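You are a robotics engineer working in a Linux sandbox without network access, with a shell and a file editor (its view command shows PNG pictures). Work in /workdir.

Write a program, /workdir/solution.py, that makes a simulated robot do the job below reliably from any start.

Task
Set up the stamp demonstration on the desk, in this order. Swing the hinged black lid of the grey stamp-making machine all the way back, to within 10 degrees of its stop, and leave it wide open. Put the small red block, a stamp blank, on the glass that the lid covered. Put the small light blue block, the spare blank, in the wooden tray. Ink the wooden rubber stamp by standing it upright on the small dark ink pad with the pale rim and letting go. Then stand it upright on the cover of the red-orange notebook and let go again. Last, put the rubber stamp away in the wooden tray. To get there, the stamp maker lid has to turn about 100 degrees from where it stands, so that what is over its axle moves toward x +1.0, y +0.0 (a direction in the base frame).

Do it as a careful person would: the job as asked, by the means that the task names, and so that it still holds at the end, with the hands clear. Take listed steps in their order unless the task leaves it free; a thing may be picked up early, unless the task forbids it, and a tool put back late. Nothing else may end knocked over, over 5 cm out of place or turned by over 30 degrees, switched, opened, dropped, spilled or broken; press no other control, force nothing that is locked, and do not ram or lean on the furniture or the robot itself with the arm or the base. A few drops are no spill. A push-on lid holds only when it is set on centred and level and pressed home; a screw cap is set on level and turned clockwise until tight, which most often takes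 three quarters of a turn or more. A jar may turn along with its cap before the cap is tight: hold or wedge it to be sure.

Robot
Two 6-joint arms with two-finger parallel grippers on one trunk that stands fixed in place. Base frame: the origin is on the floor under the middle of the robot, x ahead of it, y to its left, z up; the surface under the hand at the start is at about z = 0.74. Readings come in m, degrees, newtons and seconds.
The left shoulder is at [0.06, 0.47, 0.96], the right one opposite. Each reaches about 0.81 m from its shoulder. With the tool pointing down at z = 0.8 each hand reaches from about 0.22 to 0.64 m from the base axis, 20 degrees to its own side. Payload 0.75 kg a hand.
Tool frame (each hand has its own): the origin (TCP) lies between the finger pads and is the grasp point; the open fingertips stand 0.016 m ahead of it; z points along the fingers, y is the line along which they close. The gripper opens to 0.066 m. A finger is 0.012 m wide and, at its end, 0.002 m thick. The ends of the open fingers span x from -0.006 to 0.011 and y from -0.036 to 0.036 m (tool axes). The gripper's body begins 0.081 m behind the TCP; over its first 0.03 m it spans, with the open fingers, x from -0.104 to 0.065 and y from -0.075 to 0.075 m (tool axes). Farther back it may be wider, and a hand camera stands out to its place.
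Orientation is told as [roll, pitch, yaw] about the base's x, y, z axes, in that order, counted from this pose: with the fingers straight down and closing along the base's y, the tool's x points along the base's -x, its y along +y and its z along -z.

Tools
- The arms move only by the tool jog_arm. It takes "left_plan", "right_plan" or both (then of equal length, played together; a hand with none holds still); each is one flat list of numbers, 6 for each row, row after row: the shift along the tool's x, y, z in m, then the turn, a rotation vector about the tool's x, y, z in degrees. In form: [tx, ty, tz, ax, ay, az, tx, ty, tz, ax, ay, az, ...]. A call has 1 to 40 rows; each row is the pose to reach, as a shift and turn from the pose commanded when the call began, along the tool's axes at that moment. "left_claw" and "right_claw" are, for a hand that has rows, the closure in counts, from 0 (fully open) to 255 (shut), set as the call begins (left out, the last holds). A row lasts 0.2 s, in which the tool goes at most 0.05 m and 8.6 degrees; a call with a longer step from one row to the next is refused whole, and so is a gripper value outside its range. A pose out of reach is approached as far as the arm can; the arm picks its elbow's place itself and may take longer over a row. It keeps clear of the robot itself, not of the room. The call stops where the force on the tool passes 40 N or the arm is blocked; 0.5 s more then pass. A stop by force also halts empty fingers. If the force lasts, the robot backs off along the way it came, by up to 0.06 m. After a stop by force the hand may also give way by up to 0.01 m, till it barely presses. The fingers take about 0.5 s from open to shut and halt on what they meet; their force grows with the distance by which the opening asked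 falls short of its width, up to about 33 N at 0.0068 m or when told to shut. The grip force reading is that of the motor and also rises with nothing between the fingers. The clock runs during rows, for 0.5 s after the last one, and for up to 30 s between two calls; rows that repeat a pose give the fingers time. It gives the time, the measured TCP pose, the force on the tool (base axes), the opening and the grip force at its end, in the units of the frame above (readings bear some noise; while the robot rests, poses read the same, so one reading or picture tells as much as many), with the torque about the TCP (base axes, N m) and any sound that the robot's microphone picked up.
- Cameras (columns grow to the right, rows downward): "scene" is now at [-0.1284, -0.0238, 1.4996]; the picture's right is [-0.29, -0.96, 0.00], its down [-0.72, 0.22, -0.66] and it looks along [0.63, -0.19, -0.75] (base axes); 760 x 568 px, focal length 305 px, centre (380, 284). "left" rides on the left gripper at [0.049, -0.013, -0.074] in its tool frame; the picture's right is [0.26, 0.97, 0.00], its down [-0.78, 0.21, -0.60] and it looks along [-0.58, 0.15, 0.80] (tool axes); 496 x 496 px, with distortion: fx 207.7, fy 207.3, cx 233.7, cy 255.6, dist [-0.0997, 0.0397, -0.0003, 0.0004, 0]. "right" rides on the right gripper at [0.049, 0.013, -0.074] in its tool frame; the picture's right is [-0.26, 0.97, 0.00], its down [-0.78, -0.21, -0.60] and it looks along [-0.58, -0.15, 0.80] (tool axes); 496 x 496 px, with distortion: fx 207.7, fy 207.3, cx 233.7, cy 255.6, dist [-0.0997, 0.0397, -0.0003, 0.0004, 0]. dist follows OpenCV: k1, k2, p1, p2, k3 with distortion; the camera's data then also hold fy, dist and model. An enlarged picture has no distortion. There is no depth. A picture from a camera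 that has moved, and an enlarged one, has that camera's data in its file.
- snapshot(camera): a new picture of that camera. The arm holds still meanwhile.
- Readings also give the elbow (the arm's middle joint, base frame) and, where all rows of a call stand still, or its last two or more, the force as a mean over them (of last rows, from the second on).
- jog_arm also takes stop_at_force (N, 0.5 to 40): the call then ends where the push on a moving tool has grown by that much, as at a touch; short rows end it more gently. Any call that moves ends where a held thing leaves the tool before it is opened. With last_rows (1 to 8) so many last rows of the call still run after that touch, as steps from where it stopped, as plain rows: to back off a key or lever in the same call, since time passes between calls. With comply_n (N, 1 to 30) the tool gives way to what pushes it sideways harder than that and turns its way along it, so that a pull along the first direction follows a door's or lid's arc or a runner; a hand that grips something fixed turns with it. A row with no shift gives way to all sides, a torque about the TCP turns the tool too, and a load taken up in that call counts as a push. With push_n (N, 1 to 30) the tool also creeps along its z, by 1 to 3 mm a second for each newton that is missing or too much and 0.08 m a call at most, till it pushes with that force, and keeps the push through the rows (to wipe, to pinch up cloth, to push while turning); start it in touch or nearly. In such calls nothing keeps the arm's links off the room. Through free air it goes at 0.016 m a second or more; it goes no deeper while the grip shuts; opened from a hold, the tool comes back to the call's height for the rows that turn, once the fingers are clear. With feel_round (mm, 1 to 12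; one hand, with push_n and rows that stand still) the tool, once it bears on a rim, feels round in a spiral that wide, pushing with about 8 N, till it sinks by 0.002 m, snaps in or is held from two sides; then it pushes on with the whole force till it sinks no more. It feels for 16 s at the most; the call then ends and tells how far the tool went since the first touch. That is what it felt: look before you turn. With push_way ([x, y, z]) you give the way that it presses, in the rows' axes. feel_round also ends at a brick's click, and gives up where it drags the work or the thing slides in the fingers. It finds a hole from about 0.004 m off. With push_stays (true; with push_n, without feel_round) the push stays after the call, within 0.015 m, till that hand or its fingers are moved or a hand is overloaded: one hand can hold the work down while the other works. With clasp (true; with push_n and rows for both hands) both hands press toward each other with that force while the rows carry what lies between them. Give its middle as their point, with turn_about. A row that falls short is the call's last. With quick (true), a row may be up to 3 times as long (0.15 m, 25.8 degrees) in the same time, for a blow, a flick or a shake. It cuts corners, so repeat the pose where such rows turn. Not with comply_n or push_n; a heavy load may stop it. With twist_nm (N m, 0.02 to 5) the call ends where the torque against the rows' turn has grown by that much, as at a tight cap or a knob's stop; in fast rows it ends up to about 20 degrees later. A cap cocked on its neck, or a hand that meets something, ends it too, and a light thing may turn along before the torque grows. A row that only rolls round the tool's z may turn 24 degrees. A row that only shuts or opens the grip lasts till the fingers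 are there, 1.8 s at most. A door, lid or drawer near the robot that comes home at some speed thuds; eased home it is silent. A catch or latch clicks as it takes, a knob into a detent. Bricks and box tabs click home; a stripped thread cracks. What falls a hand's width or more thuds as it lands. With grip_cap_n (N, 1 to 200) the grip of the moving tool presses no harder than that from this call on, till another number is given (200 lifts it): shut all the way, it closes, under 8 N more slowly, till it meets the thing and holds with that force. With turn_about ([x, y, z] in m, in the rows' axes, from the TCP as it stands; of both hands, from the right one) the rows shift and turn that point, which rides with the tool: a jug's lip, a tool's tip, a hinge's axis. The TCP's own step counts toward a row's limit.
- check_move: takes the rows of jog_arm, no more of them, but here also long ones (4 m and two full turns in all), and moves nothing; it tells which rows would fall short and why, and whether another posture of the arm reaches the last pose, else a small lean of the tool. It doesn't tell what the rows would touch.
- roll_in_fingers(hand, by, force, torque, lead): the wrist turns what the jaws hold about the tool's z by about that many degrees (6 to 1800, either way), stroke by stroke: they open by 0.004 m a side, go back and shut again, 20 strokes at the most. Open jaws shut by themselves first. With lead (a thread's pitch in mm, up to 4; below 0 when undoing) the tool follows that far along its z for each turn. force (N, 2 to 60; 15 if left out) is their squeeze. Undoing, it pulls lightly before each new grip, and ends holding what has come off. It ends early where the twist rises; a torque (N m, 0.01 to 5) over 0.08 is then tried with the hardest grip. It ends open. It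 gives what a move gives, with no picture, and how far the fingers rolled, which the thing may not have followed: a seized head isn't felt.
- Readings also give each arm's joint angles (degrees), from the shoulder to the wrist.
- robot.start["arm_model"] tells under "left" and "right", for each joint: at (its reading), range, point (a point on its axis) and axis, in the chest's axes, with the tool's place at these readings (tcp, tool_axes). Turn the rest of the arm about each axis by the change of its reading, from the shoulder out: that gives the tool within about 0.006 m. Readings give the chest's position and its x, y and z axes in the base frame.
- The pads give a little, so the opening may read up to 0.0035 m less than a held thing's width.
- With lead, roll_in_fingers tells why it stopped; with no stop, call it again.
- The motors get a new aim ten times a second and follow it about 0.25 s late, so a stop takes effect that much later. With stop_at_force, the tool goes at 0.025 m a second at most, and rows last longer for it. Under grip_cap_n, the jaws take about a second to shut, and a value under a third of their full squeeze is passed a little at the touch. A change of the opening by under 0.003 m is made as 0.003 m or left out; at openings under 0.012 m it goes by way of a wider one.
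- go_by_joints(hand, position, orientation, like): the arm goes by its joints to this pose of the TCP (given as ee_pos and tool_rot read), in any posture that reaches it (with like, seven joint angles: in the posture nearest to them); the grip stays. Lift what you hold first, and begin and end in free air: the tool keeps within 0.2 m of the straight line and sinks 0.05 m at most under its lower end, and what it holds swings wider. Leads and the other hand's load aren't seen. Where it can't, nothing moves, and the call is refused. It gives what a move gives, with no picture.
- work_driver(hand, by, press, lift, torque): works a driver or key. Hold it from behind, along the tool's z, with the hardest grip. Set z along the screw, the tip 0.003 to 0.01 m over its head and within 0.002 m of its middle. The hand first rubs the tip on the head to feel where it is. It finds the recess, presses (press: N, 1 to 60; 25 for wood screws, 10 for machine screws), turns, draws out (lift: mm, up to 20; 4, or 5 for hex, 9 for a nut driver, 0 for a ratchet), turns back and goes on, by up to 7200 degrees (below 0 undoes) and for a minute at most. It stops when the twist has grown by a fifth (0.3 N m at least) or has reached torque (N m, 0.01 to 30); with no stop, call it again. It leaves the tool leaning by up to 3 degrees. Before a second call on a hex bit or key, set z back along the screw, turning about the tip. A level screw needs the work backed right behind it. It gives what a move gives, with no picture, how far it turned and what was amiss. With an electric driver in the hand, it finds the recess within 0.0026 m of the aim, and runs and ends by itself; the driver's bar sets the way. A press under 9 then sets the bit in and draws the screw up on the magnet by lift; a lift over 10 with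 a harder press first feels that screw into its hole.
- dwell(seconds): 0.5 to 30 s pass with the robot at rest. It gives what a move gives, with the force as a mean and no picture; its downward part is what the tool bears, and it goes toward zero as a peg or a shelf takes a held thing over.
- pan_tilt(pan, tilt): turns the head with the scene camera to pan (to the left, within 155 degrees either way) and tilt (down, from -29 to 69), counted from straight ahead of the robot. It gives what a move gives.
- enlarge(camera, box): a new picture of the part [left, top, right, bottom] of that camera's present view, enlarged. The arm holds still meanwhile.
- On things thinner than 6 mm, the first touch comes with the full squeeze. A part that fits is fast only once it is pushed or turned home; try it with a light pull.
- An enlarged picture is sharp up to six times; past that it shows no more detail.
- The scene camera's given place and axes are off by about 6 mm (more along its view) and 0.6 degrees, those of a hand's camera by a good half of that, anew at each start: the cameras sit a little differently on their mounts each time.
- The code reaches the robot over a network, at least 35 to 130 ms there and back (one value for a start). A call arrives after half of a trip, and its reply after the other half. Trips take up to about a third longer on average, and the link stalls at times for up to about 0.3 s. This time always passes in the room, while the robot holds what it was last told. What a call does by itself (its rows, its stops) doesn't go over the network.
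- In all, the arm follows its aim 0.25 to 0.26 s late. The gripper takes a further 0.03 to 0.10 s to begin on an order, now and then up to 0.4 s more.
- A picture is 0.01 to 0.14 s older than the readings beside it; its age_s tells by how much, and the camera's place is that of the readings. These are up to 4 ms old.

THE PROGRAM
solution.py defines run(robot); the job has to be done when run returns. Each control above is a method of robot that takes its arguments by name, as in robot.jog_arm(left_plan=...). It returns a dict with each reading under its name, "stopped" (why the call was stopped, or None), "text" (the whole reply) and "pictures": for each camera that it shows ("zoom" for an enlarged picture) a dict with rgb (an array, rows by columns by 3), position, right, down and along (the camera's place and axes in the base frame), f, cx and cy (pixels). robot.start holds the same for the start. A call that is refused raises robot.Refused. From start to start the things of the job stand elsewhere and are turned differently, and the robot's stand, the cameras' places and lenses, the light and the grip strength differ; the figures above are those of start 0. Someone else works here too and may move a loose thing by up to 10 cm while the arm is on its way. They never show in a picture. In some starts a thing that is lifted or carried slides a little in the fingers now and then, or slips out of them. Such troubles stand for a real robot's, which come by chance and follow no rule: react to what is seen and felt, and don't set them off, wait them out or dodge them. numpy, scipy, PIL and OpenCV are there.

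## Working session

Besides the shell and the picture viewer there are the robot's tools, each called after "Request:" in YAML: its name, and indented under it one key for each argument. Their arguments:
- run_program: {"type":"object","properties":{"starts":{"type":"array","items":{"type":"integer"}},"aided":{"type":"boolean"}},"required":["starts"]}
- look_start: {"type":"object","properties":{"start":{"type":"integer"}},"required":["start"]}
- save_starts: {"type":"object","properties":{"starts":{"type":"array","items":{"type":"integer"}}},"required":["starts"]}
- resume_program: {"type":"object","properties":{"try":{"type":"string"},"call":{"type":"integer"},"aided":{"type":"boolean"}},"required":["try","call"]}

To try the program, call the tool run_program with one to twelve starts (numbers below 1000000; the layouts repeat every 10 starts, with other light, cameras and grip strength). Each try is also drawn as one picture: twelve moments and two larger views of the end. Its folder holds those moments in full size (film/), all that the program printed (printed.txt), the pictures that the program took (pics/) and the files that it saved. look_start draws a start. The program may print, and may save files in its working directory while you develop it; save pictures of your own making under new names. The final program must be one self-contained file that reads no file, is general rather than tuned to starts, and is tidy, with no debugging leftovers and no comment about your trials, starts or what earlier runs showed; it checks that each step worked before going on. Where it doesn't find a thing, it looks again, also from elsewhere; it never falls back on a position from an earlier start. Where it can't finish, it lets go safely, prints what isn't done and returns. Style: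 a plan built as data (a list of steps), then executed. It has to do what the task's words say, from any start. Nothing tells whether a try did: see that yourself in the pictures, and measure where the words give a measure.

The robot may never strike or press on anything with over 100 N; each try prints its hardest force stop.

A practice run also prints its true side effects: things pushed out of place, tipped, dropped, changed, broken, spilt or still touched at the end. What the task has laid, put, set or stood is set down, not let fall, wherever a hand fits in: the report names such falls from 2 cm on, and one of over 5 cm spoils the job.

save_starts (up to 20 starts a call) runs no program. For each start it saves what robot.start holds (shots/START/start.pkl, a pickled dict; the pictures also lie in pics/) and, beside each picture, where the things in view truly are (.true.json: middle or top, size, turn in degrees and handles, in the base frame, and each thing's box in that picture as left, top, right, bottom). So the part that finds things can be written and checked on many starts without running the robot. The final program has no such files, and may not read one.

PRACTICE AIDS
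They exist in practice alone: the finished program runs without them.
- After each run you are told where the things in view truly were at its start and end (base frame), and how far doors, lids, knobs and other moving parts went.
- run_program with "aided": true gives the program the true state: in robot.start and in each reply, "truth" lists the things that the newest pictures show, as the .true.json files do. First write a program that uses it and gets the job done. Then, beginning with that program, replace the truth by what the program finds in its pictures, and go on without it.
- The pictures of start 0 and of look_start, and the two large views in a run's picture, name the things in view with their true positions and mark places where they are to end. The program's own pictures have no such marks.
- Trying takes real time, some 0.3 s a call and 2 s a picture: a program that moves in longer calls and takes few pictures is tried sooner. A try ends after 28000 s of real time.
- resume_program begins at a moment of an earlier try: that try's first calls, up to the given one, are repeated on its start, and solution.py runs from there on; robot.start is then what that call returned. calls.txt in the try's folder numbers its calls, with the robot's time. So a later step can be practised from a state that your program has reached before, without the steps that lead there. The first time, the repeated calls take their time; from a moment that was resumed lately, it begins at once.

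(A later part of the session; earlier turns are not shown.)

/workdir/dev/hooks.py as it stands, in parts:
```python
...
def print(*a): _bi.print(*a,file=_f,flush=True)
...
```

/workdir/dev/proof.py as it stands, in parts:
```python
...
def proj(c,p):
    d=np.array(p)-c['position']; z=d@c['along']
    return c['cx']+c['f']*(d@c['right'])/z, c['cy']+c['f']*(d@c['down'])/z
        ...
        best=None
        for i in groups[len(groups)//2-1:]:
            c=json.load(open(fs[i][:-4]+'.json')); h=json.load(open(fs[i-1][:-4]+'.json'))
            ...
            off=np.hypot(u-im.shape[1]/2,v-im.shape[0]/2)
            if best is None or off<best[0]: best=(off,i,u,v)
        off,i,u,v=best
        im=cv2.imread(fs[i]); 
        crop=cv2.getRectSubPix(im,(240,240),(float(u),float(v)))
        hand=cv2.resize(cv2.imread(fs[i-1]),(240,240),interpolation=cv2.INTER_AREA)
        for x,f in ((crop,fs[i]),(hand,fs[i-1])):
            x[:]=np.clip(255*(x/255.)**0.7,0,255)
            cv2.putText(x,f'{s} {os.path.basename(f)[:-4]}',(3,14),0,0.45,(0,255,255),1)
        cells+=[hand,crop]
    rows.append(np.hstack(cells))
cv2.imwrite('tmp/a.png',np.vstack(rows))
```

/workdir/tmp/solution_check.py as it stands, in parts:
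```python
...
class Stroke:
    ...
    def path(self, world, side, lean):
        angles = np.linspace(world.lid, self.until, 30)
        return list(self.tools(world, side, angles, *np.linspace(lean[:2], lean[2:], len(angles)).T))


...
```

View /workdir/tmp/p1.png

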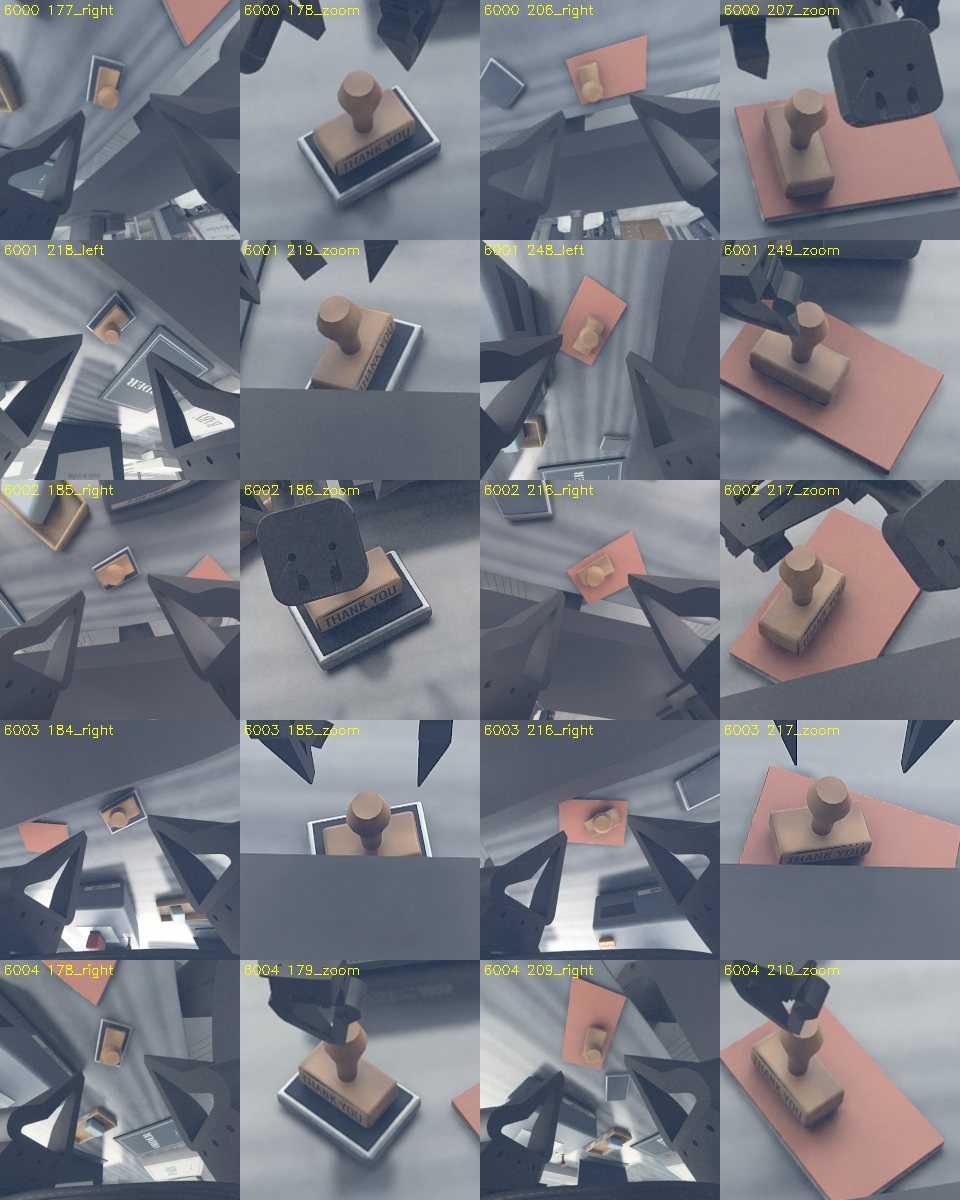

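View /workdir/tmp/p2.png

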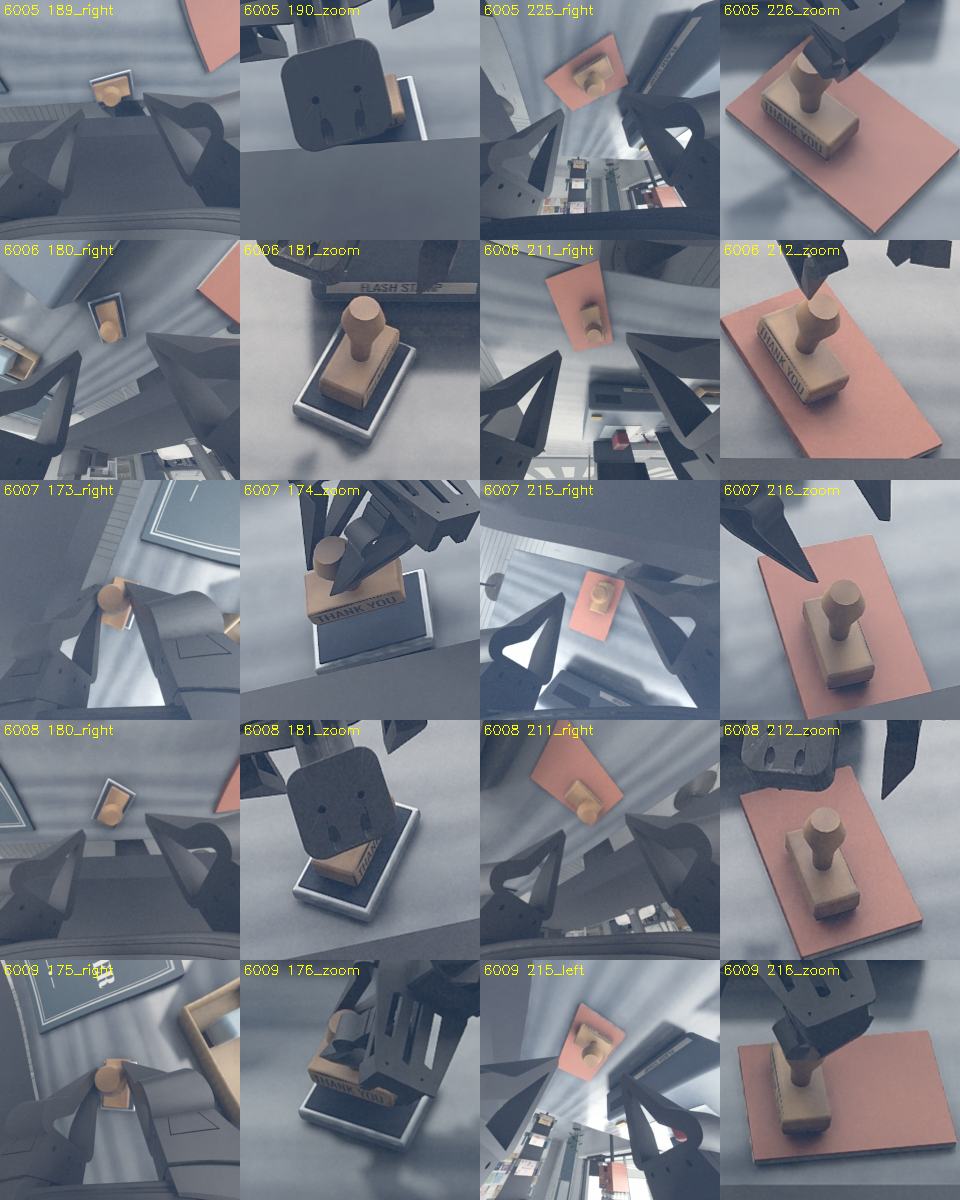

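```bash
cd /workdir && python3 - <<'E'
import glob,os,cv2,numpy as np
rows=[]
for s,a in ((6007,175),(6009,177)):
    fs=[f for f in sorted(glob.glob(f'runs/036_start{s}/pics/*.png')) if int(os.path.basename(f)[:3])>=a][:10]
    cells=[]
    for f in fs:
        im=cv2.imread(f)
        if 'zoom' in f:
            h,w=im.shape[:2]; im=im[h//2-170:h//2+170,w//2-170:w//2+170]
        x=cv2.resize(im,(260,260),interpolation=cv2.INTER_AREA); x=np.clip(255*(x/255.)**0.7,0,255).astype(np.uint8)
        cv2.putText(x,f'{s} {os.path.basename(f)[:-4]}',(3,14),0,0.45,(0,255,255),1); cells.append(x)
    rows+=[np.hstack(cells[:5]),np.hstack(cells[5:])]
cv2.imwrite('tmp/a.png',np.vstack(rows))
E
```

```text
(no output)
```

View /workdir/tmp/a.png

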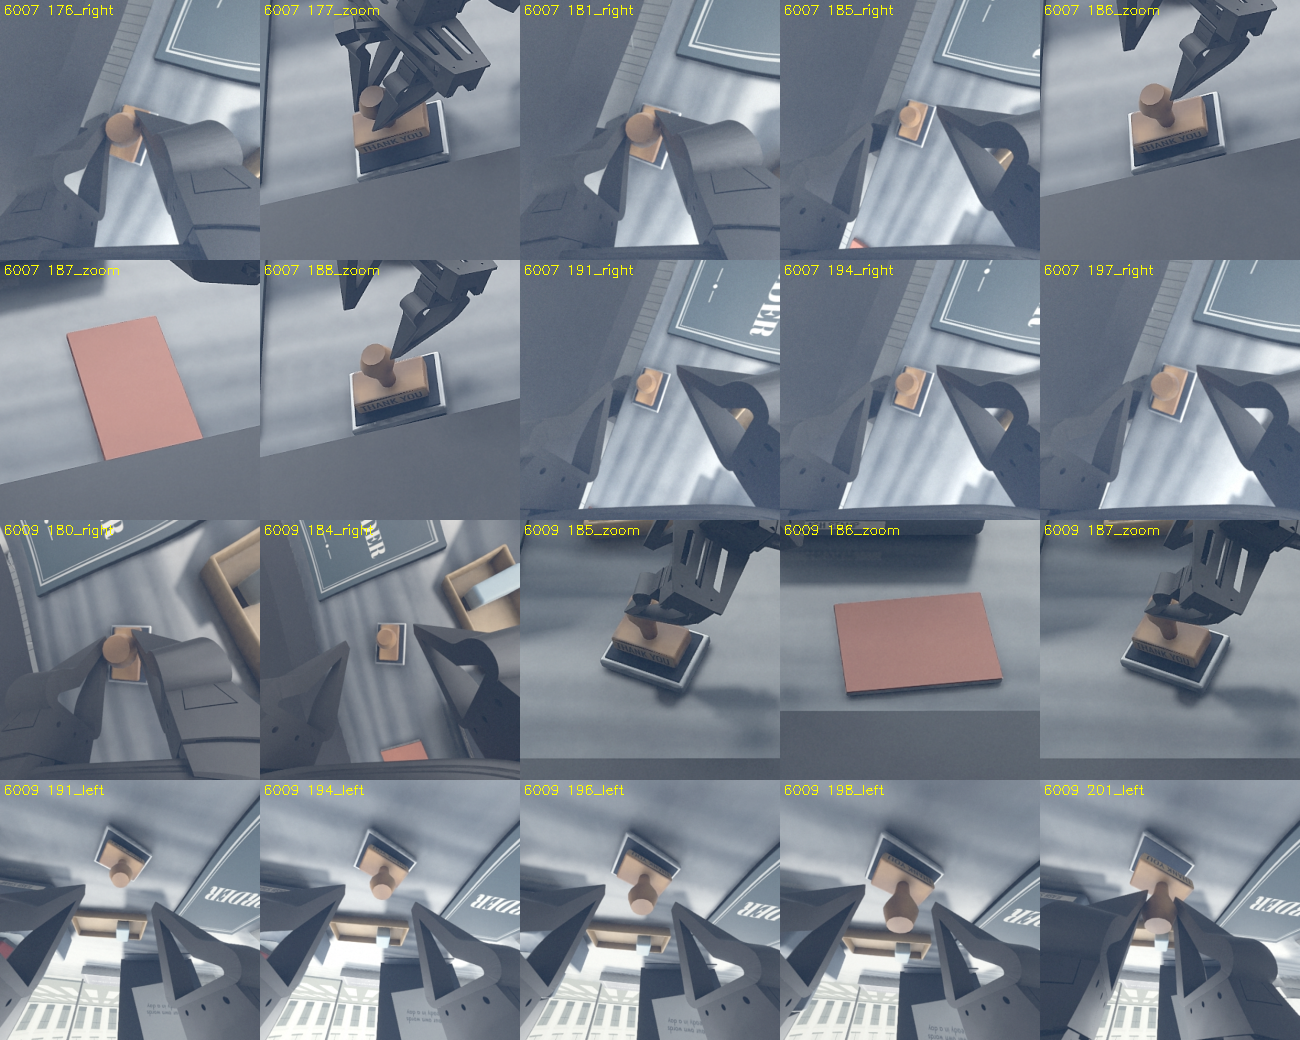

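```bash
cd /workdir && python3 - <<'E'
import glob,os,cv2,json,numpy as np
cells=[]
for s in range(6000,6010):
    f=sorted(glob.glob(f'runs/036_start{s}/film/*.png'))[-1]
    im=cv2.imread(f); h,w=im.shape[:2]
    x=im[int(h*.22):int(h*.66),int(w*.33):int(w*.69)]
    x=cv2.resize(x,(300,275),interpolation=cv2.INTER_CUBIC); x=np.clip(255*(x/255.)**0.75,0,255).astype(np.uint8)
    cv2.putText(x,str(s),(3,14),0,0.5,(0,255,255),1); cells.append(x)
cv2.imwrite('tmp/p1.png',np.vstack([np.hstack(cells[:5]),np.hstack(cells[5:])]))
def proj(c,p):
    d=np.array(p)-c['position']; z=d@c['along']
    return c['cx']+c['f']*(d@c['right'])/z, c['cy']+c['f']*(d@c['down'])/z
cells=[]
for f in sorted(glob.glob('runs/036_start6001/pics/*.png')):
    n=int(os.path.basename(f)[:3])
    if n>75 or 'left' in f or 'scene' in f: continue
    im=cv2.imread(f); c=json.load(open(f[:-4]+'.json'))
    if 'zoom' in f:
        u,v=proj(c,(0.387,-0.251,0.759))
        if not(0<u<im.shape[1] and 0<v<im.shape[0]): continue
        cv2.drawMarker(im,(int(u),int(v)),(0,255,0),0,14,2)
        im=cv2.getRectSubPix(im,(400,400),(float(u),float(v)))
    elif n<45: continue
    x=cv2.resize(im,(250,250),interpolation=cv2.INTER_AREA); x=np.clip(255*(x/255.)**0.7,0,255).astype(np.uint8)
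    cv2.putText(x,os.path.basename(f)[:-4],(3,14),0,0.45,(0,255,255),1); cells.append(x)
while len(cells)%5: cells.append(cells[0]*0)
cv2.imwrite('tmp/p2.png',np.vstack([np.hstack(cells[i:i+5]) for i in range(0,len(cells),5)]))
print(len(cells))
E
```

```text
15
```

View /workdir/tmp/p1.png

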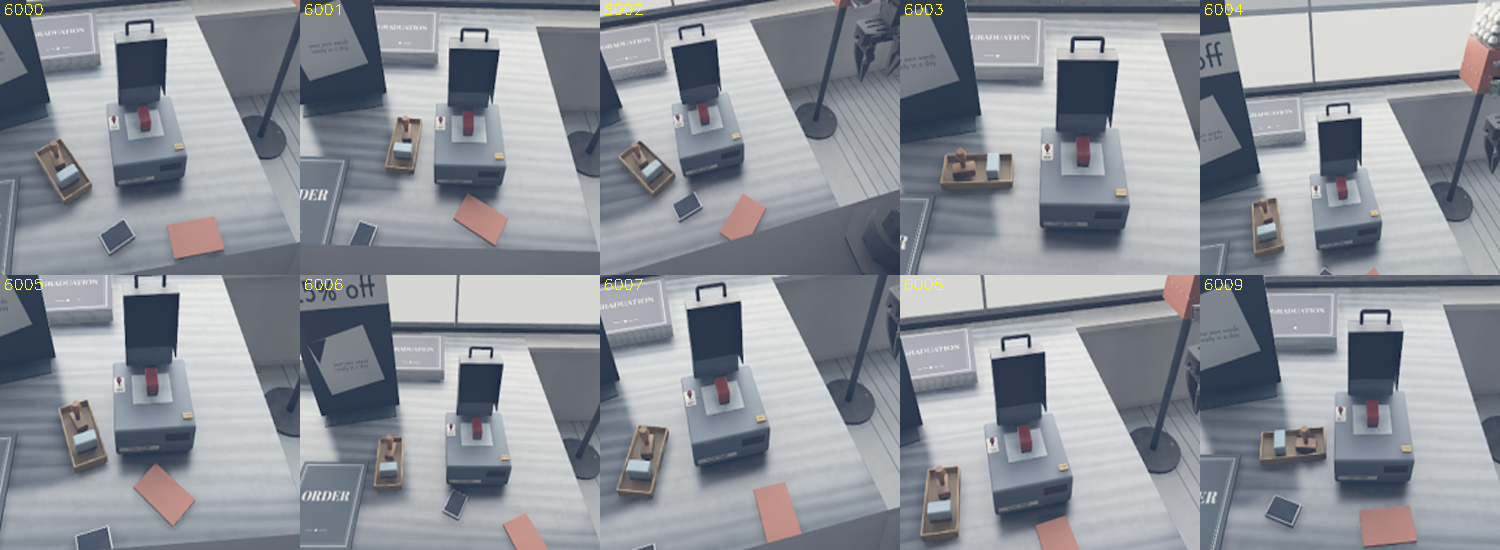

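View /workdir/tmp/p2.png

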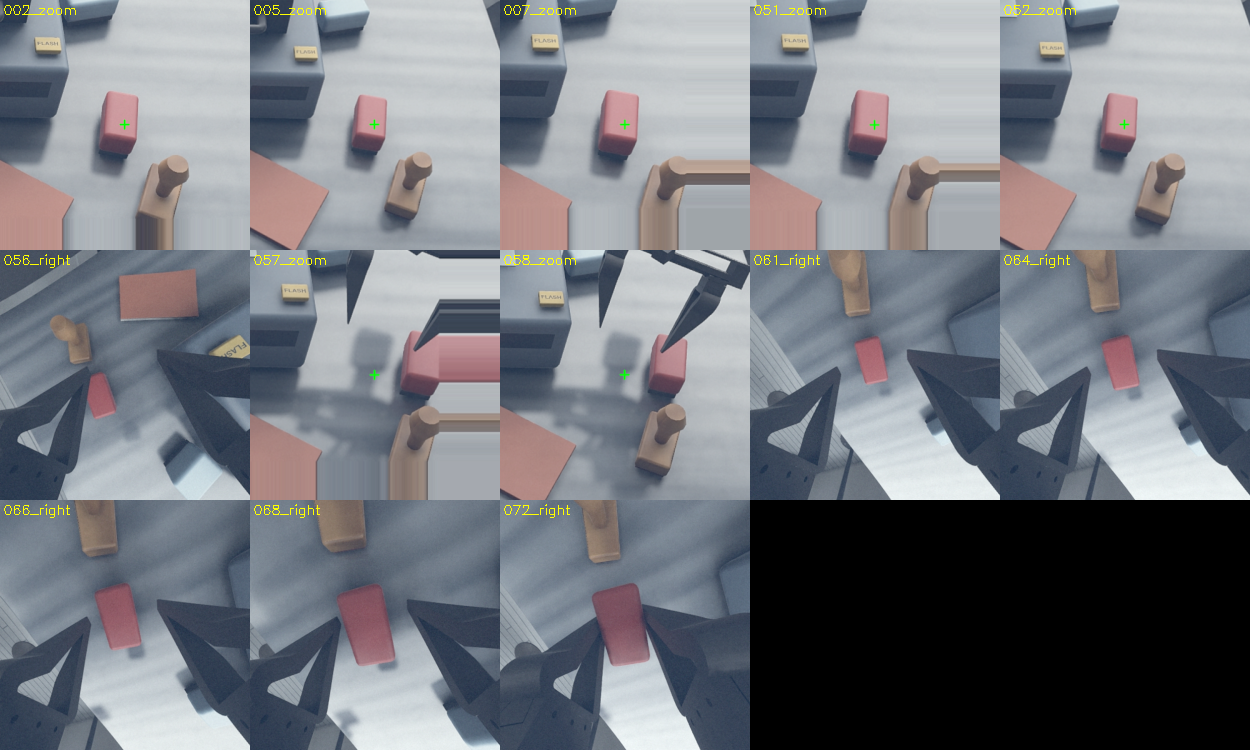

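Request:
run_program:
  starts: [71310,28451,90632,14773,55894,36015,82136,47257,63378,19499,77511,42626]

```text
start 71310: the program ran to its end; ended at 319 s after 218 calls; force stops 0; side effects: none; picture: runs/037_start71310/film.png
truly, at the start (base frame, m): stamp maker lid middle [0.571, -0.13, 0.872], turned to -0.0 degrees (shut 0.0, open 100.0); self-inking stamp blank middle [0.465, -0.306, 0.759], turned 7.0 degrees; self-inking stamp blank middle [0.641, -0.313, 0.759], turned 49.0 degrees; finished work tray middle [0.531, 0.137, 0.752], turned -152.0 degrees; rubber stamp middle [0.375, -0.398, 0.777], turned -167.0 degrees; ink pad middle [0.31, -0.011, 0.747], turned 114.0 degrees; pocket notebook middle [0.276, -0.224, 0.744], turned -179.0 degrees; flash key of the stamp maker middle [0.48, -0.218, 0.835], slid to -0.0 (shut 0.0, open 0.004); order clipboard middle [0.39, 0.39, 0.744], turned -90.0 degrees
truly, at the end (base frame, m): stamp maker lid middle [0.657, -0.13, 0.983], turned to 97.1 degrees (shut 0.0, open 100.0); self-inking stamp blank middle [0.583, -0.13, 0.851], turned 0.0 degrees; stamp maker glass top [0.58, -0.13, 0.832], turned -90.0 degrees; self-inking stamp blank middle [0.496, 0.117, 0.764], turned 117.0 degrees; finished work tray middle [0.532, 0.136, 0.752], turned -152.0 degrees; rubber stamp middle [0.57, 0.155, 0.782], turned 18.0 degrees; ink pad middle [0.31, -0.011, 0.747], turned 115.0 degrees; pocket notebook middle [0.276, -0.224, 0.744], turned -179.0 degrees; order clipboard middle [0.39, 0.39, 0.744], turned -90.0 degrees; flash key of the stamp maker middle [0.48, -0.218, 0.835], slid to -0.0 (shut 0.0, open 0.004); invitation sample album middle [0.402, 0.765, 0.762], turned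 -98.0 degrees
truly, parts that move: stamp maker lid turns from 0 (shut) to 100 (open) degrees: -0 at the start, -0 to 97.1 on the way, 97.1 at the end; flash key of the stamp maker slides from 0 (shut) to 4 (open) mm: -0 at the start, -0 to -0 on the way, -0 at the end; stamp maker power switch turns from -25 (shut) to 25 (open) degrees: -25 at the start, -25 to -25 on the way, -25 at the end

start 28451: the program ran to its end; ended at 362 s after 250 calls; force stops 0; side effects: none; picture: runs/037_start28451/film.png
truly, at the start (base frame, m): stamp maker lid middle [0.521, -0.08, 0.872], turned to -0.0 degrees (shut 0.0, open 100.0); self-inking stamp blank middle [0.387, -0.251, 0.759], turned 169.0 degrees; self-inking stamp blank middle [0.562, -0.242, 0.759], turned -77.0 degrees; finished work tray middle [0.537, 0.138, 0.752], turned 176.0 degrees; rubber stamp middle [0.304, -0.282, 0.777], turned -23.0 degrees; ink pad middle [0.235, 0.229, 0.747], turned -15.0 degrees; pocket notebook middle [0.301, -0.114, 0.744], turned -31.0 degrees; flash key of the stamp maker middle [0.43, -0.168, 0.835], slid to -0.0 (shut 0.0, open 0.004); order clipboard middle [0.34, 0.44, 0.744], turned -90.0 degrees; stamp maker power switch middle [0.54, 0.012, 0.85], turned to -25.0 degrees (shut -25.0, open 25.0)
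truly, at the end (base frame, m): stamp maker lid middle [0.61, -0.08, 0.983], turned to 99.4 degrees (shut 0.0, open 100.0); self-inking stamp blank middle [0.531, -0.083, 0.851], turned -2.0 degrees; stamp maker glass top [0.53, -0.08, 0.832], turned -90.0 degrees; self-inking stamp blank middle [0.495, 0.14, 0.764], turned -95.0 degrees; finished work tray middle [0.537, 0.138, 0.752], turned 175.0 degrees; rubber stamp middle [0.565, 0.137, 0.782], turned 4.0 degrees; ink pad middle [0.237, 0.228, 0.747], turned -15.0 degrees; pocket notebook middle [0.301, -0.115, 0.744], turned -31.0 degrees; order clipboard middle [0.34, 0.44, 0.744], turned -90.0 degrees; flash key of the stamp maker middle [0.43, -0.168, 0.835], slid to -0.0 (shut 0.0, open 0.004)
truly, parts that move: stamp maker lid turns from 0 (shut) to 100 (open) degrees: -0 at the start, -0 to 99.4 on the way, 99.4 at the end; flash key of the stamp maker slides from 0 (shut) to 4 (open) mm: -0 at the start, -0 to -0 on the way, -0 at the end; stamp maker power switch turns from -25 (shut) to 25 (open) degrees: -25 at the start, -25 to -25 on the way, -25 at the end

start 90632: the program ran to its end; ended at 402 s after 235 calls; force stops 0; side effects: none; picture: runs/037_start90632/film.png
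truly, at the start (base frame, m): stamp maker lid middle [0.571, -0.08, 0.872], turned to -0.0 degrees (shut 0.0, open 100.0); self-inking stamp blank middle [0.597, -0.251, 0.759], turned 104.0 degrees; self-inking stamp blank middle [0.702, -0.328, 0.759], turned -106.0 degrees; finished work tray middle [0.521, 0.149, 0.752], turned 34.0 degrees; rubber stamp middle [0.42, -0.266, 0.777], turned 179.0 degrees; ink pad middle [0.352, 0.031, 0.747], turned -73.0 degrees; pocket notebook middle [0.265, -0.134, 0.744], turned 44.0 degrees; flash key of the stamp maker middle [0.48, -0.168, 0.835], slid to -0.0 (shut 0.0, open 0.004); order clipboard middle [0.39, 0.44, 0.744], turned -90.0 degrees
truly, at the end (base frame, m): stamp maker lid middle [0.66, -0.08, 0.983], turned to 99.0 degrees (shut 0.0, open 100.0); self-inking stamp blank middle [0.58, -0.08, 0.851], turned 0.0 degrees; stamp maker glass top [0.58, -0.08, 0.832], turned -90.0 degrees; self-inking stamp blank middle [0.489, 0.127, 0.764], turned -56.0 degrees; finished work tray middle [0.522, 0.148, 0.752], turned 34.0 degrees; rubber stamp middle [0.562, 0.181, 0.782], turned -145.0 degrees; ink pad middle [0.351, 0.03, 0.747], turned -73.0 degrees; pocket notebook middle [0.265, -0.134, 0.744], turned 43.0 degrees; order clipboard middle [0.39, 0.44, 0.744], turned -90.0 degrees; flash key of the stamp maker middle [0.48, -0.168, 0.835], slid to -0.0 (shut 0.0, open 0.004)
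truly, parts that move: stamp maker lid turns from 0 (shut) to 100 (open) degrees: -0 at the start, -0 to 99 on the way, 99 at the end; flash key of the stamp maker slides from 0 (shut) to 4 (open) mm: -0 at the start, -0 to -0 on the way, -0 at the end; stamp maker power switch turns from -25 (shut) to 25 (open) degrees: -25 at the start, -25 to -25 on the way, -25 at the end
put the red blank on the glass: the red blank has been moved

start 14773: the program ran to its end; ended at 424 s after 233 calls; force stops 0; side effects: none; picture: runs/037_start14773/film.png
truly, at the start (base frame, m): stamp maker lid middle [0.521, -0.08, 0.872], turned to -0.0 degrees (shut 0.0, open 100.0); self-inking stamp blank middle [0.46, -0.319, 0.759], turned 108.0 degrees; self-inking stamp blank middle [0.617, -0.315, 0.759], turned 8.0 degrees; finished work tray middle [0.56, 0.21, 0.752], turned 93.0 degrees; rubber stamp middle [0.387, -0.354, 0.777], turned -127.0 degrees; ink pad middle [0.219, 0.068, 0.747], turned 103.0 degrees; pocket notebook middle [0.227, -0.146, 0.744], turned -19.0 degrees; flash key of the stamp maker middle [0.43, -0.168, 0.835], slid to -0.0 (shut 0.0, open 0.004); order clipboard middle [0.34, 0.44, 0.744], turned -90.0 degrees
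truly, at the end (base frame, m): stamp maker lid middle [0.608, -0.08, 0.983], turned to 98.1 degrees (shut 0.0, open 100.0); self-inking stamp blank middle [0.53, -0.079, 0.851], turned 180.0 degrees; stamp maker glass top [0.53, -0.08, 0.832], turned -90.0 degrees; self-inking stamp blank middle [0.563, 0.169, 0.764], turned 2.0 degrees; finished work tray middle [0.562, 0.21, 0.752], turned 92.0 degrees; rubber stamp middle [0.564, 0.251, 0.782], turned 83.0 degrees; ink pad middle [0.22, 0.071, 0.747], turned 103.0 degrees; pocket notebook middle [0.226, -0.145, 0.744], turned -19.0 degrees; order clipboard middle [0.34, 0.44, 0.744], turned -90.0 degrees; flash key of the stamp maker middle [0.43, -0.168, 0.835], slid to -0.0 (shut 0.0, open 0.004); stamp offer sign middle [0.76, 0.402, 1.05], turned -78.0 degrees
truly, parts that move: stamp maker lid turns from 0 (shut) to 100 (open) degrees: -0 at the start, -0 to 98.1 on the way, 98.1 at the end; flash key of the stamp maker slides from 0 (shut) to 4 (open) mm: -0 at the start, -0 to -0 on the way, -0 at the end; stamp maker power switch turns from -25 (shut) to 25 (open) degrees: -25 at the start, -25 to -25 on the way, -25 at the end
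put the blue blank in the tray: the blue blank has been moved

start 55894: the program ran to its end; ended at 314 s after 227 calls; force stops 0; side effects: none; picture: runs/037_start55894/film.png
truly, at the start (base frame, m): stamp maker lid middle [0.571, -0.13, 0.872], turned to -0.0 degrees (shut 0.0, open 100.0); self-inking stamp blank middle [0.518, -0.432, 0.759], turned 162.0 degrees; self-inking stamp blank middle [0.651, -0.359, 0.759], turned 82.0 degrees; finished work tray middle [0.567, 0.144, 0.752], turned 7.0 degrees; rubber stamp middle [0.423, -0.454, 0.777], turned -162.0 degrees; ink pad middle [0.343, -0.048, 0.747], turned -136.0 degrees; pocket notebook middle [0.287, -0.187, 0.744], turned 115.0 degrees; flash key of the stamp maker middle [0.48, -0.218, 0.835], slid to -0.0 (shut 0.0, open 0.004); order clipboard middle [0.39, 0.39, 0.744], turned -90.0 degrees
truly, at the end (base frame, m): stamp maker lid middle [0.661, -0.13, 0.983], turned to 99.7 degrees (shut 0.0, open 100.0); self-inking stamp blank middle [0.583, -0.128, 0.851], turned 180.0 degrees; stamp maker glass top [0.58, -0.13, 0.832], turned -90.0 degrees; self-inking stamp blank middle [0.532, 0.14, 0.764], turned 98.0 degrees; finished work tray middle [0.569, 0.143, 0.752], turned 7.0 degrees; rubber stamp middle [0.608, 0.149, 0.782], turned -162.0 degrees; ink pad middle [0.343, -0.048, 0.747], turned -136.0 degrees; pocket notebook middle [0.288, -0.186, 0.744], turned 115.0 degrees; order clipboard middle [0.39, 0.39, 0.744], turned -90.0 degrees; flash key of the stamp maker middle [0.48, -0.218, 0.835], slid to -0.0 (shut 0.0, open 0.004); invitation sample album middle [0.402, 0.765, 0.762], turned -98.0 degrees
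truly, parts that move: stamp maker lid turns from 0 (shut) to 100 (open) degrees: -0 at the start, -0 to 99.7 on the way, 99.7 at the end; flash key of the stamp maker slides from 0 (shut) to 4 (open) mm: -0 at the start, -0 to -0 on the way, -0 at the end; stamp maker power switch turns from -25 (shut) to 25 (open) degrees: -25 at the start, -25 to -25 on the way, -25 at the end
put the red blank on the glass: the red blank has been moved

start 36015: the program ran to its end; ended at 436 s after 221 calls; force stops 0; side effects: none; picture: runs/037_start36015/film.png
truly, at the start (base frame, m): stamp maker lid middle [0.571, -0.08, 0.872], turned to -0.0 degrees (shut 0.0, open 100.0); self-inking stamp blank middle [0.631, -0.289, 0.759], turned 171.0 degrees; self-inking stamp blank middle [0.673, -0.372, 0.759], turned -134.0 degrees; finished work tray middle [0.515, 0.129, 0.752], turned -163.0 degrees; rubber stamp middle [0.426, -0.341, 0.777], turned -152.0 degrees; ink pad middle [0.229, 0.086, 0.747], turned 102.0 degrees; pocket notebook middle [0.337, -0.094, 0.744], turned 132.0 degrees; flash key of the stamp maker middle [0.48, -0.168, 0.835], slid to -0.0 (shut 0.0, open 0.004); order clipboard middle [0.39, 0.44, 0.744], turned -90.0 degrees
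truly, at the end (base frame, m): stamp maker lid middle [0.659, -0.08, 0.983], turned to 98.7 degrees (shut 0.0, open 100.0); self-inking stamp blank middle [0.584, -0.08, 0.851], turned -180.0 degrees; stamp maker glass top [0.58, -0.08, 0.832], turned -90.0 degrees; self-inking stamp blank middle [0.479, 0.116, 0.764], turned -73.0 degrees; finished work tray middle [0.517, 0.128, 0.752], turned -163.0 degrees; rubber stamp middle [0.56, 0.137, 0.782], turned -152.0 degrees; ink pad middle [0.229, 0.087, 0.747], turned 102.0 degrees; pocket notebook middle [0.337, -0.093, 0.744], turned 132.0 degrees; order clipboard middle [0.39, 0.44, 0.744], turned -90.0 degrees; flash key of the stamp maker middle [0.48, -0.168, 0.835], slid to -0.0 (shut 0.0, open 0.004)
truly, parts that move: stamp maker lid turns from 0 (shut) to 100 (open) degrees: -0 at the start, -0 to 98.7 on the way, 98.7 at the end; flash key of the stamp maker slides from 0 (shut) to 4 (open) mm: -0 at the start, -0 to -0 on the way, -0 at the end; stamp maker power switch turns from -25 (shut) to 25 (open) degrees: -25 at the start, -25 to -25 on the way, -25 at the end

start 82136: the program ran to its end; ended at 366 s after 249 calls; force stops 0; side effects: none; picture: runs/037_start82136/film.png
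truly, at the start (base frame, m): stamp maker lid middle [0.571, -0.13, 0.872], turned to -0.0 degrees (shut 0.0, open 100.0); self-inking stamp blank middle [0.45, -0.461, 0.759], turned 47.0 degrees; self-inking stamp blank middle [0.638, -0.461, 0.759], turned -45.0 degrees; finished work tray middle [0.532, 0.189, 0.752], turned 4.0 degrees; rubber stamp middle [0.426, -0.327, 0.777], turned -118.0 degrees; ink pad middle [0.383, -0.051, 0.747], turned 153.0 degrees; pocket notebook middle [0.274, -0.268, 0.744], turned -68.0 degrees; flash key of the stamp maker middle [0.48, -0.218, 0.835], slid to -0.0 (shut 0.0, open 0.004); order clipboard middle [0.39, 0.39, 0.744], turned -90.0 degrees
truly, at the end (base frame, m): stamp maker lid middle [0.659, -0.13, 0.983], turned to 98.3 degrees (shut 0.0, open 100.0); self-inking stamp blank middle [0.582, -0.129, 0.851], turned -180.0 degrees; stamp maker glass top [0.58, -0.13, 0.832], turned -90.0 degrees; self-inking stamp blank middle [0.494, 0.184, 0.764], turned 95.0 degrees; finished work tray middle [0.533, 0.188, 0.752], turned 4.0 degrees; rubber stamp middle [0.574, 0.192, 0.782], turned 5.0 degrees; ink pad middle [0.383, -0.051, 0.747], turned 153.0 degrees; pocket notebook middle [0.275, -0.267, 0.744], turned -68.0 degrees; order clipboard middle [0.39, 0.39, 0.744], turned -90.0 degrees; flash key of the stamp maker middle [0.48, -0.218, 0.835], slid to -0.0 (shut 0.0, open 0.004); invitation sample album middle [0.402, 0.765, 0.762], turned -98.0 degrees
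truly, parts that move: stamp maker lid turns from 0 (shut) to 100 (open) degrees: -0 at the start, -0 to 98.3 on the way, 98.3 at the end; flash key of the stamp maker slides from 0 (shut) to 4 (open) mm: -0 at the start, -0 to -0 on the way, -0 at the end; stamp maker power switch turns from -25 (shut) to 25 (open) degrees: -25 at the start, -25 to -25 on the way, -25 at the end

start 47257: the program ran to its end; ended at 367 s after 253 calls; force stops 0; side effects: none; picture: runs/037_start47257/film.png
truly, at the start (base frame, m): stamp maker lid middle [0.571, -0.13, 0.872], turned to -0.0 degrees (shut 0.0, open 100.0); self-inking stamp blank middle [0.477, -0.441, 0.759], turned 43.0 degrees; self-inking stamp blank middle [0.487, -0.297, 0.759], turned 51.0 degrees; finished work tray middle [0.504, 0.116, 0.752], turned -19.0 degrees; rubber stamp middle [0.36, -0.369, 0.777], turned -6.0 degrees; ink pad middle [0.25, 0.142, 0.747], turned -87.0 degrees; pocket notebook middle [0.283, -0.21, 0.744], turned -90.0 degrees; flash key of the stamp maker middle [0.48, -0.218, 0.835], slid to -0.0 (shut 0.0, open 0.004); order clipboard middle [0.39, 0.39, 0.744], turned -90.0 degrees
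truly, at the end (base frame, m): stamp maker lid middle [0.661, -0.13, 0.983], turned to 100.0 degrees (shut 0.0, open 100.0); self-inking stamp blank middle [0.58, -0.128, 0.851], turned -178.0 degrees; stamp maker glass top [0.58, -0.13, 0.832], turned -90.0 degrees; self-inking stamp blank middle [0.468, 0.126, 0.764], turned 71.0 degrees; finished work tray middle [0.505, 0.115, 0.752], turned -19.0 degrees; rubber stamp middle [0.545, 0.102, 0.782], turned -9.0 degrees; ink pad middle [0.25, 0.143, 0.747], turned -87.0 degrees; pocket notebook middle [0.283, -0.21, 0.744], turned -90.0 degrees; order clipboard middle [0.39, 0.39, 0.744], turned -90.0 degrees; flash key of the stamp maker middle [0.48, -0.218, 0.835], slid to -0.0 (shut 0.0, open 0.004); invitation sample album middle [0.402, 0.765, 0.762], turned -98.0 degrees
truly, parts that move: stamp maker lid turns from 0 (shut) to 100 (open) degrees: -0 at the start, -0 to 100 on the way, 100 at the end; flash key of the stamp maker slides from 0 (shut) to 4 (open) mm: -0 at the start, -0 to -0 on the way, -0 at the end; stamp maker power switch turns from -25 (shut) to 25 (open) degrees: -25 at the start, -25 to -25 on the way, -25 at the end

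start 63378: the program ran to its end; ended at 338 s after 220 calls; force stops 0; side effects: none; picture: runs/037_start63378/film.png
truly, at the start (base frame, m): stamp maker lid middle [0.571, -0.13, 0.872], turned to -0.0 degrees (shut 0.0, open 100.0); self-inking stamp blank middle [0.483, -0.287, 0.759], turned -41.0 degrees; self-inking stamp blank middle [0.622, -0.457, 0.759], turned 152.0 degrees; finished work tray middle [0.521, 0.121, 0.752], turned 176.0 degrees; rubber stamp middle [0.379, -0.344, 0.777], turned -115.0 degrees; ink pad middle [0.283, 0.08, 0.747], turned 150.0 degrees; pocket notebook middle [0.338, -0.175, 0.744], turned -84.0 degrees; flash key of the stamp maker middle [0.48, -0.218, 0.835], slid to -0.0 (shut 0.0, open 0.004); order clipboard middle [0.39, 0.39, 0.744], turned -90.0 degrees
truly, at the end (base frame, m): stamp maker lid middle [0.658, -0.13, 0.983], turned to 98.2 degrees (shut 0.0, open 100.0); self-inking stamp blank middle [0.581, -0.13, 0.851], turned 179.0 degrees; stamp maker glass top [0.58, -0.13, 0.832], turned -90.0 degrees; self-inking stamp blank middle [0.48, 0.123, 0.764], turned -93.0 degrees; finished work tray middle [0.522, 0.12, 0.752], turned 176.0 degrees; rubber stamp middle [0.563, 0.117, 0.782], turned 6.0 degrees; ink pad middle [0.282, 0.08, 0.747], turned 150.0 degrees; pocket notebook middle [0.338, -0.175, 0.744], turned -84.0 degrees; order clipboard middle [0.39, 0.39, 0.744], turned -90.0 degrees; flash key of the stamp maker middle [0.48, -0.218, 0.835], slid to -0.0 (shut 0.0, open 0.004); invitation sample album middle [0.402, 0.765, 0.762], turned -98.0 degrees
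truly, parts that move: stamp maker lid turns from 0 (shut) to 100 (open) degrees: -0 at the start, -0 to 98.2 on the way, 98.2 at the end; flash key of the stamp maker slides from 0 (shut) to 4 (open) mm: -0 at the start, -0 to -0 on the way, -0 at the end; stamp maker power switch turns from -25 (shut) to 25 (open) degrees: -25 at the start, -25 to -25 on the way, -25 at the end

start 19499: the program ran to its end; ended at 382 s after 228 calls; force stops 0; side effects: none; picture: runs/037_start19499/film.png
truly, at the start (base frame, m): stamp maker lid middle [0.521, -0.08, 0.872], turned to -0.0 degrees (shut 0.0, open 100.0); self-inking stamp blank middle [0.481, -0.236, 0.759], turned -134.0 degrees; self-inking stamp blank middle [0.712, -0.305, 0.759], turned 70.0 degrees; finished work tray middle [0.513, 0.16, 0.752], turned 96.0 degrees; rubber stamp middle [0.399, -0.277, 0.777], turned -41.0 degrees; ink pad middle [0.322, 0.165, 0.747], turned 70.0 degrees; pocket notebook middle [0.285, -0.113, 0.744], turned -175.0 degrees; flash key of the stamp maker middle [0.43, -0.168, 0.835], slid to -0.0 (shut 0.0, open 0.004); order clipboard middle [0.34, 0.44, 0.744], turned -90.0 degrees
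truly, at the end (base frame, m): stamp maker lid middle [0.608, -0.08, 0.983], turned to 97.8 degrees (shut 0.0, open 100.0); self-inking stamp blank middle [0.531, -0.08, 0.851], turned 180.0 degrees; stamp maker glass top [0.53, -0.08, 0.832], turned -90.0 degrees; self-inking stamp blank middle [0.514, 0.197, 0.764], turned -173.0 degrees; finished work tray middle [0.515, 0.159, 0.752], turned 96.0 degrees; rubber stamp middle [0.513, 0.119, 0.782], turned -92.0 degrees; ink pad middle [0.322, 0.168, 0.747], turned 70.0 degrees; pocket notebook middle [0.285, -0.112, 0.744], turned -175.0 degrees; order clipboard middle [0.34, 0.44, 0.744], turned -90.0 degrees; flash key of the stamp maker middle [0.43, -0.168, 0.835], slid to -0.0 (shut 0.0, open 0.004); stamp offer sign middle [0.76, 0.402, 1.05], turned -78.0 degrees
truly, parts that move: stamp maker lid turns from 0 (shut) to 100 (open) degrees: -0 at the start, -0 to 97.8 on the way, 97.8 at the end; flash key of the stamp maker slides from 0 (shut) to 4 (open) mm: -0 at the start, -0 to -0 on the way, -0 at the end; stamp maker power switch turns from -25 (shut) to 25 (open) degrees: -25 at the start, -25 to -25 on the way, -25 at the end

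start 77511: the program ran to its end; ended at 350 s after 249 calls; force stops 0; side effects: none; picture: runs/037_start77511/film.png
truly, at the start (base frame, m): stamp maker lid middle [0.521, -0.08, 0.872], turned to -0.0 degrees (shut 0.0, open 100.0); self-inking stamp blank middle [0.387, -0.251, 0.759], turned 169.0 degrees; self-inking stamp blank middle [0.562, -0.242, 0.759], turned -77.0 degrees; finished work tray middle [0.537, 0.138, 0.752], turned 176.0 degrees; rubber stamp middle [0.304, -0.282, 0.777], turned -23.0 degrees; ink pad middle [0.235, 0.229, 0.747], turned -15.0 degrees; pocket notebook middle [0.301, -0.114, 0.744], turned -31.0 degrees; flash key of the stamp maker middle [0.43, -0.168, 0.835], slid to -0.0 (shut 0.0, open 0.004); order clipboard middle [0.34, 0.44, 0.744], turned -90.0 degrees
truly, at the end (base frame, m): stamp maker lid middle [0.608, -0.08, 0.983], turned to 98.0 degrees (shut 0.0, open 100.0); self-inking stamp blank middle [0.531, -0.082, 0.851], turned 0.0 degrees; stamp maker glass top [0.53, -0.08, 0.832], turned -90.0 degrees; self-inking stamp blank middle [0.496, 0.139, 0.764], turned -95.0 degrees; finished work tray middle [0.538, 0.138, 0.752], turned 176.0 degrees; rubber stamp middle [0.571, 0.134, 0.782], turned 4.0 degrees; ink pad middle [0.236, 0.228, 0.747], turned -15.0 degrees; pocket notebook middle [0.301, -0.114, 0.744], turned -31.0 degrees; order clipboard middle [0.34, 0.44, 0.744], turned -90.0 degrees; flash key of the stamp maker middle [0.43, -0.168, 0.835], slid to -0.0 (shut 0.0, open 0.004)
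truly, parts that move: stamp maker lid turns from 0 (shut) to 100 (open) degrees: -0 at the start, -0 to 98 on the way, 98 at the end; flash key of the stamp maker slides from 0 (shut) to 4 (open) mm: -0 at the start, -0 to -0 on the way, -0 at the end; stamp maker power switch turns from -25 (shut) to 25 (open) degrees: -25 at the start, -25 to -25 on the way, -25 at the end

start 42626: the program ran to its end; ended at 357 s after 249 calls; force stops 0; side effects: none; picture: runs/037_start42626/film.png
truly, at the start (base frame, m): stamp maker lid middle [0.571, -0.13, 0.872], turned to -0.0 degrees (shut 0.0, open 100.0); self-inking stamp blank middle [0.45, -0.461, 0.759], turned 47.0 degrees; self-inking stamp blank middle [0.638, -0.461, 0.759], turned -45.0 degrees; finished work tray middle [0.532, 0.189, 0.752], turned 4.0 degrees; rubber stamp middle [0.426, -0.327, 0.777], turned -118.0 degrees; ink pad middle [0.383, -0.051, 0.747], turned 153.0 degrees; pocket notebook middle [0.274, -0.268, 0.744], turned -68.0 degrees; flash key of the stamp maker middle [0.48, -0.218, 0.835], slid to -0.0 (shut 0.0, open 0.004); order clipboard middle [0.39, 0.39, 0.744], turned -90.0 degrees
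truly, at the end (base frame, m): stamp maker lid middle [0.658, -0.13, 0.983], turned to 98.2 degrees (shut 0.0, open 100.0); self-inking stamp blank middle [0.584, -0.127, 0.851], turned -180.0 degrees; stamp maker glass top [0.58, -0.13, 0.832], turned -90.0 degrees; self-inking stamp blank middle [0.493, 0.186, 0.764], turned 95.0 degrees; finished work tray middle [0.532, 0.189, 0.752], turned 4.0 degrees; rubber stamp middle [0.572, 0.191, 0.782], turned 4.0 degrees; ink pad middle [0.383, -0.051, 0.747], turned 153.0 degrees; pocket notebook middle [0.275, -0.267, 0.744], turned -68.0 degrees; order clipboard middle [0.39, 0.39, 0.744], turned -90.0 degrees; flash key of the stamp maker middle [0.48, -0.218, 0.835], slid to -0.0 (shut 0.0, open 0.004); invitation sample album middle [0.402, 0.765, 0.762], turned -98.0 degrees
truly, parts that move: stamp maker lid turns from 0 (shut) to 100 (open) degrees: -0 at the start, -0 to 98.2 on the way, 98.2 at the end; flash key of the stamp maker slides from 0 (shut) to 4 (open) mm: -0 at the start, -0 to -0 on the way, -0 at the end; stamp maker power switch turns from -25 (shut) to 25 (open) degrees: -25 at the start, -25 to -25 on the way, -25 at the end
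```

```bash
cd /workdir && cmp solution.py runs/037_start42626/solution.py && cmp solution.py runs/036_start6000/solution.py && echo same && sed -i 's/for i in groups\[len(groups)\/\/2-1:\]:/for i in groups[len(groups)\/\/2-1:][::-1]:/; s/if best is None or off<best\[0\]: best=(off,i,u,v)/if best is None and off<70: best=(off,i,u,v)/; s/(240,240),interp/(200,200),interp/; s/crop=cv2.getRectSubPix(im,(240,240),(float(u),float(v)))/crop=cv2.resize(cv2.getRectSubPix(im,(260,260),(float(u),float(v))),(200,200),interpolation=cv2.INTER_AREA)/' dev/proof.py && python3 dev/proof.py 037 71310 28451 90632 14773 55894 36015 && cp tmp/a.png tmp/p1.png && python3 dev/proof.py 037 82136 47257 63378 19499 77511 42626 && python3 - <<'E'
import glob,cv2,numpy as np
cv2.imwrite('tmp/p1.png',np.hstack([cv2.imread('tmp/p1.png'),cv2.imread('tmp/a.png')]))
cells=[]
for s in (71310,28451,90632,14773,55894,36015,82136,47257,63378,19499,77511,42626):
    f=sorted(glob.glob(f'runs/037_start{s}/film/*.png'))[-1]
    im=cv2.imread(f); h,w=im.shape[:2]
    x=im[int(h*.2):int(h*.66),int(w*.31):int(w*.71)]
    x=cv2.resize(x,(300,260),interpolation=cv2.INTER_CUBIC); x=np.clip(255*(x/255.)**0.75,0,255).astype(np.uint8)
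    cv2.putText(x,str(s),(3,14),0,0.5,(0,255,255),1); cells.append(x)
cv2.imwrite('tmp/p2.png',np.vstack([np.hstack(cells[i:i+4]) for i in (0,4,8)]))
E
```

```text
same
```

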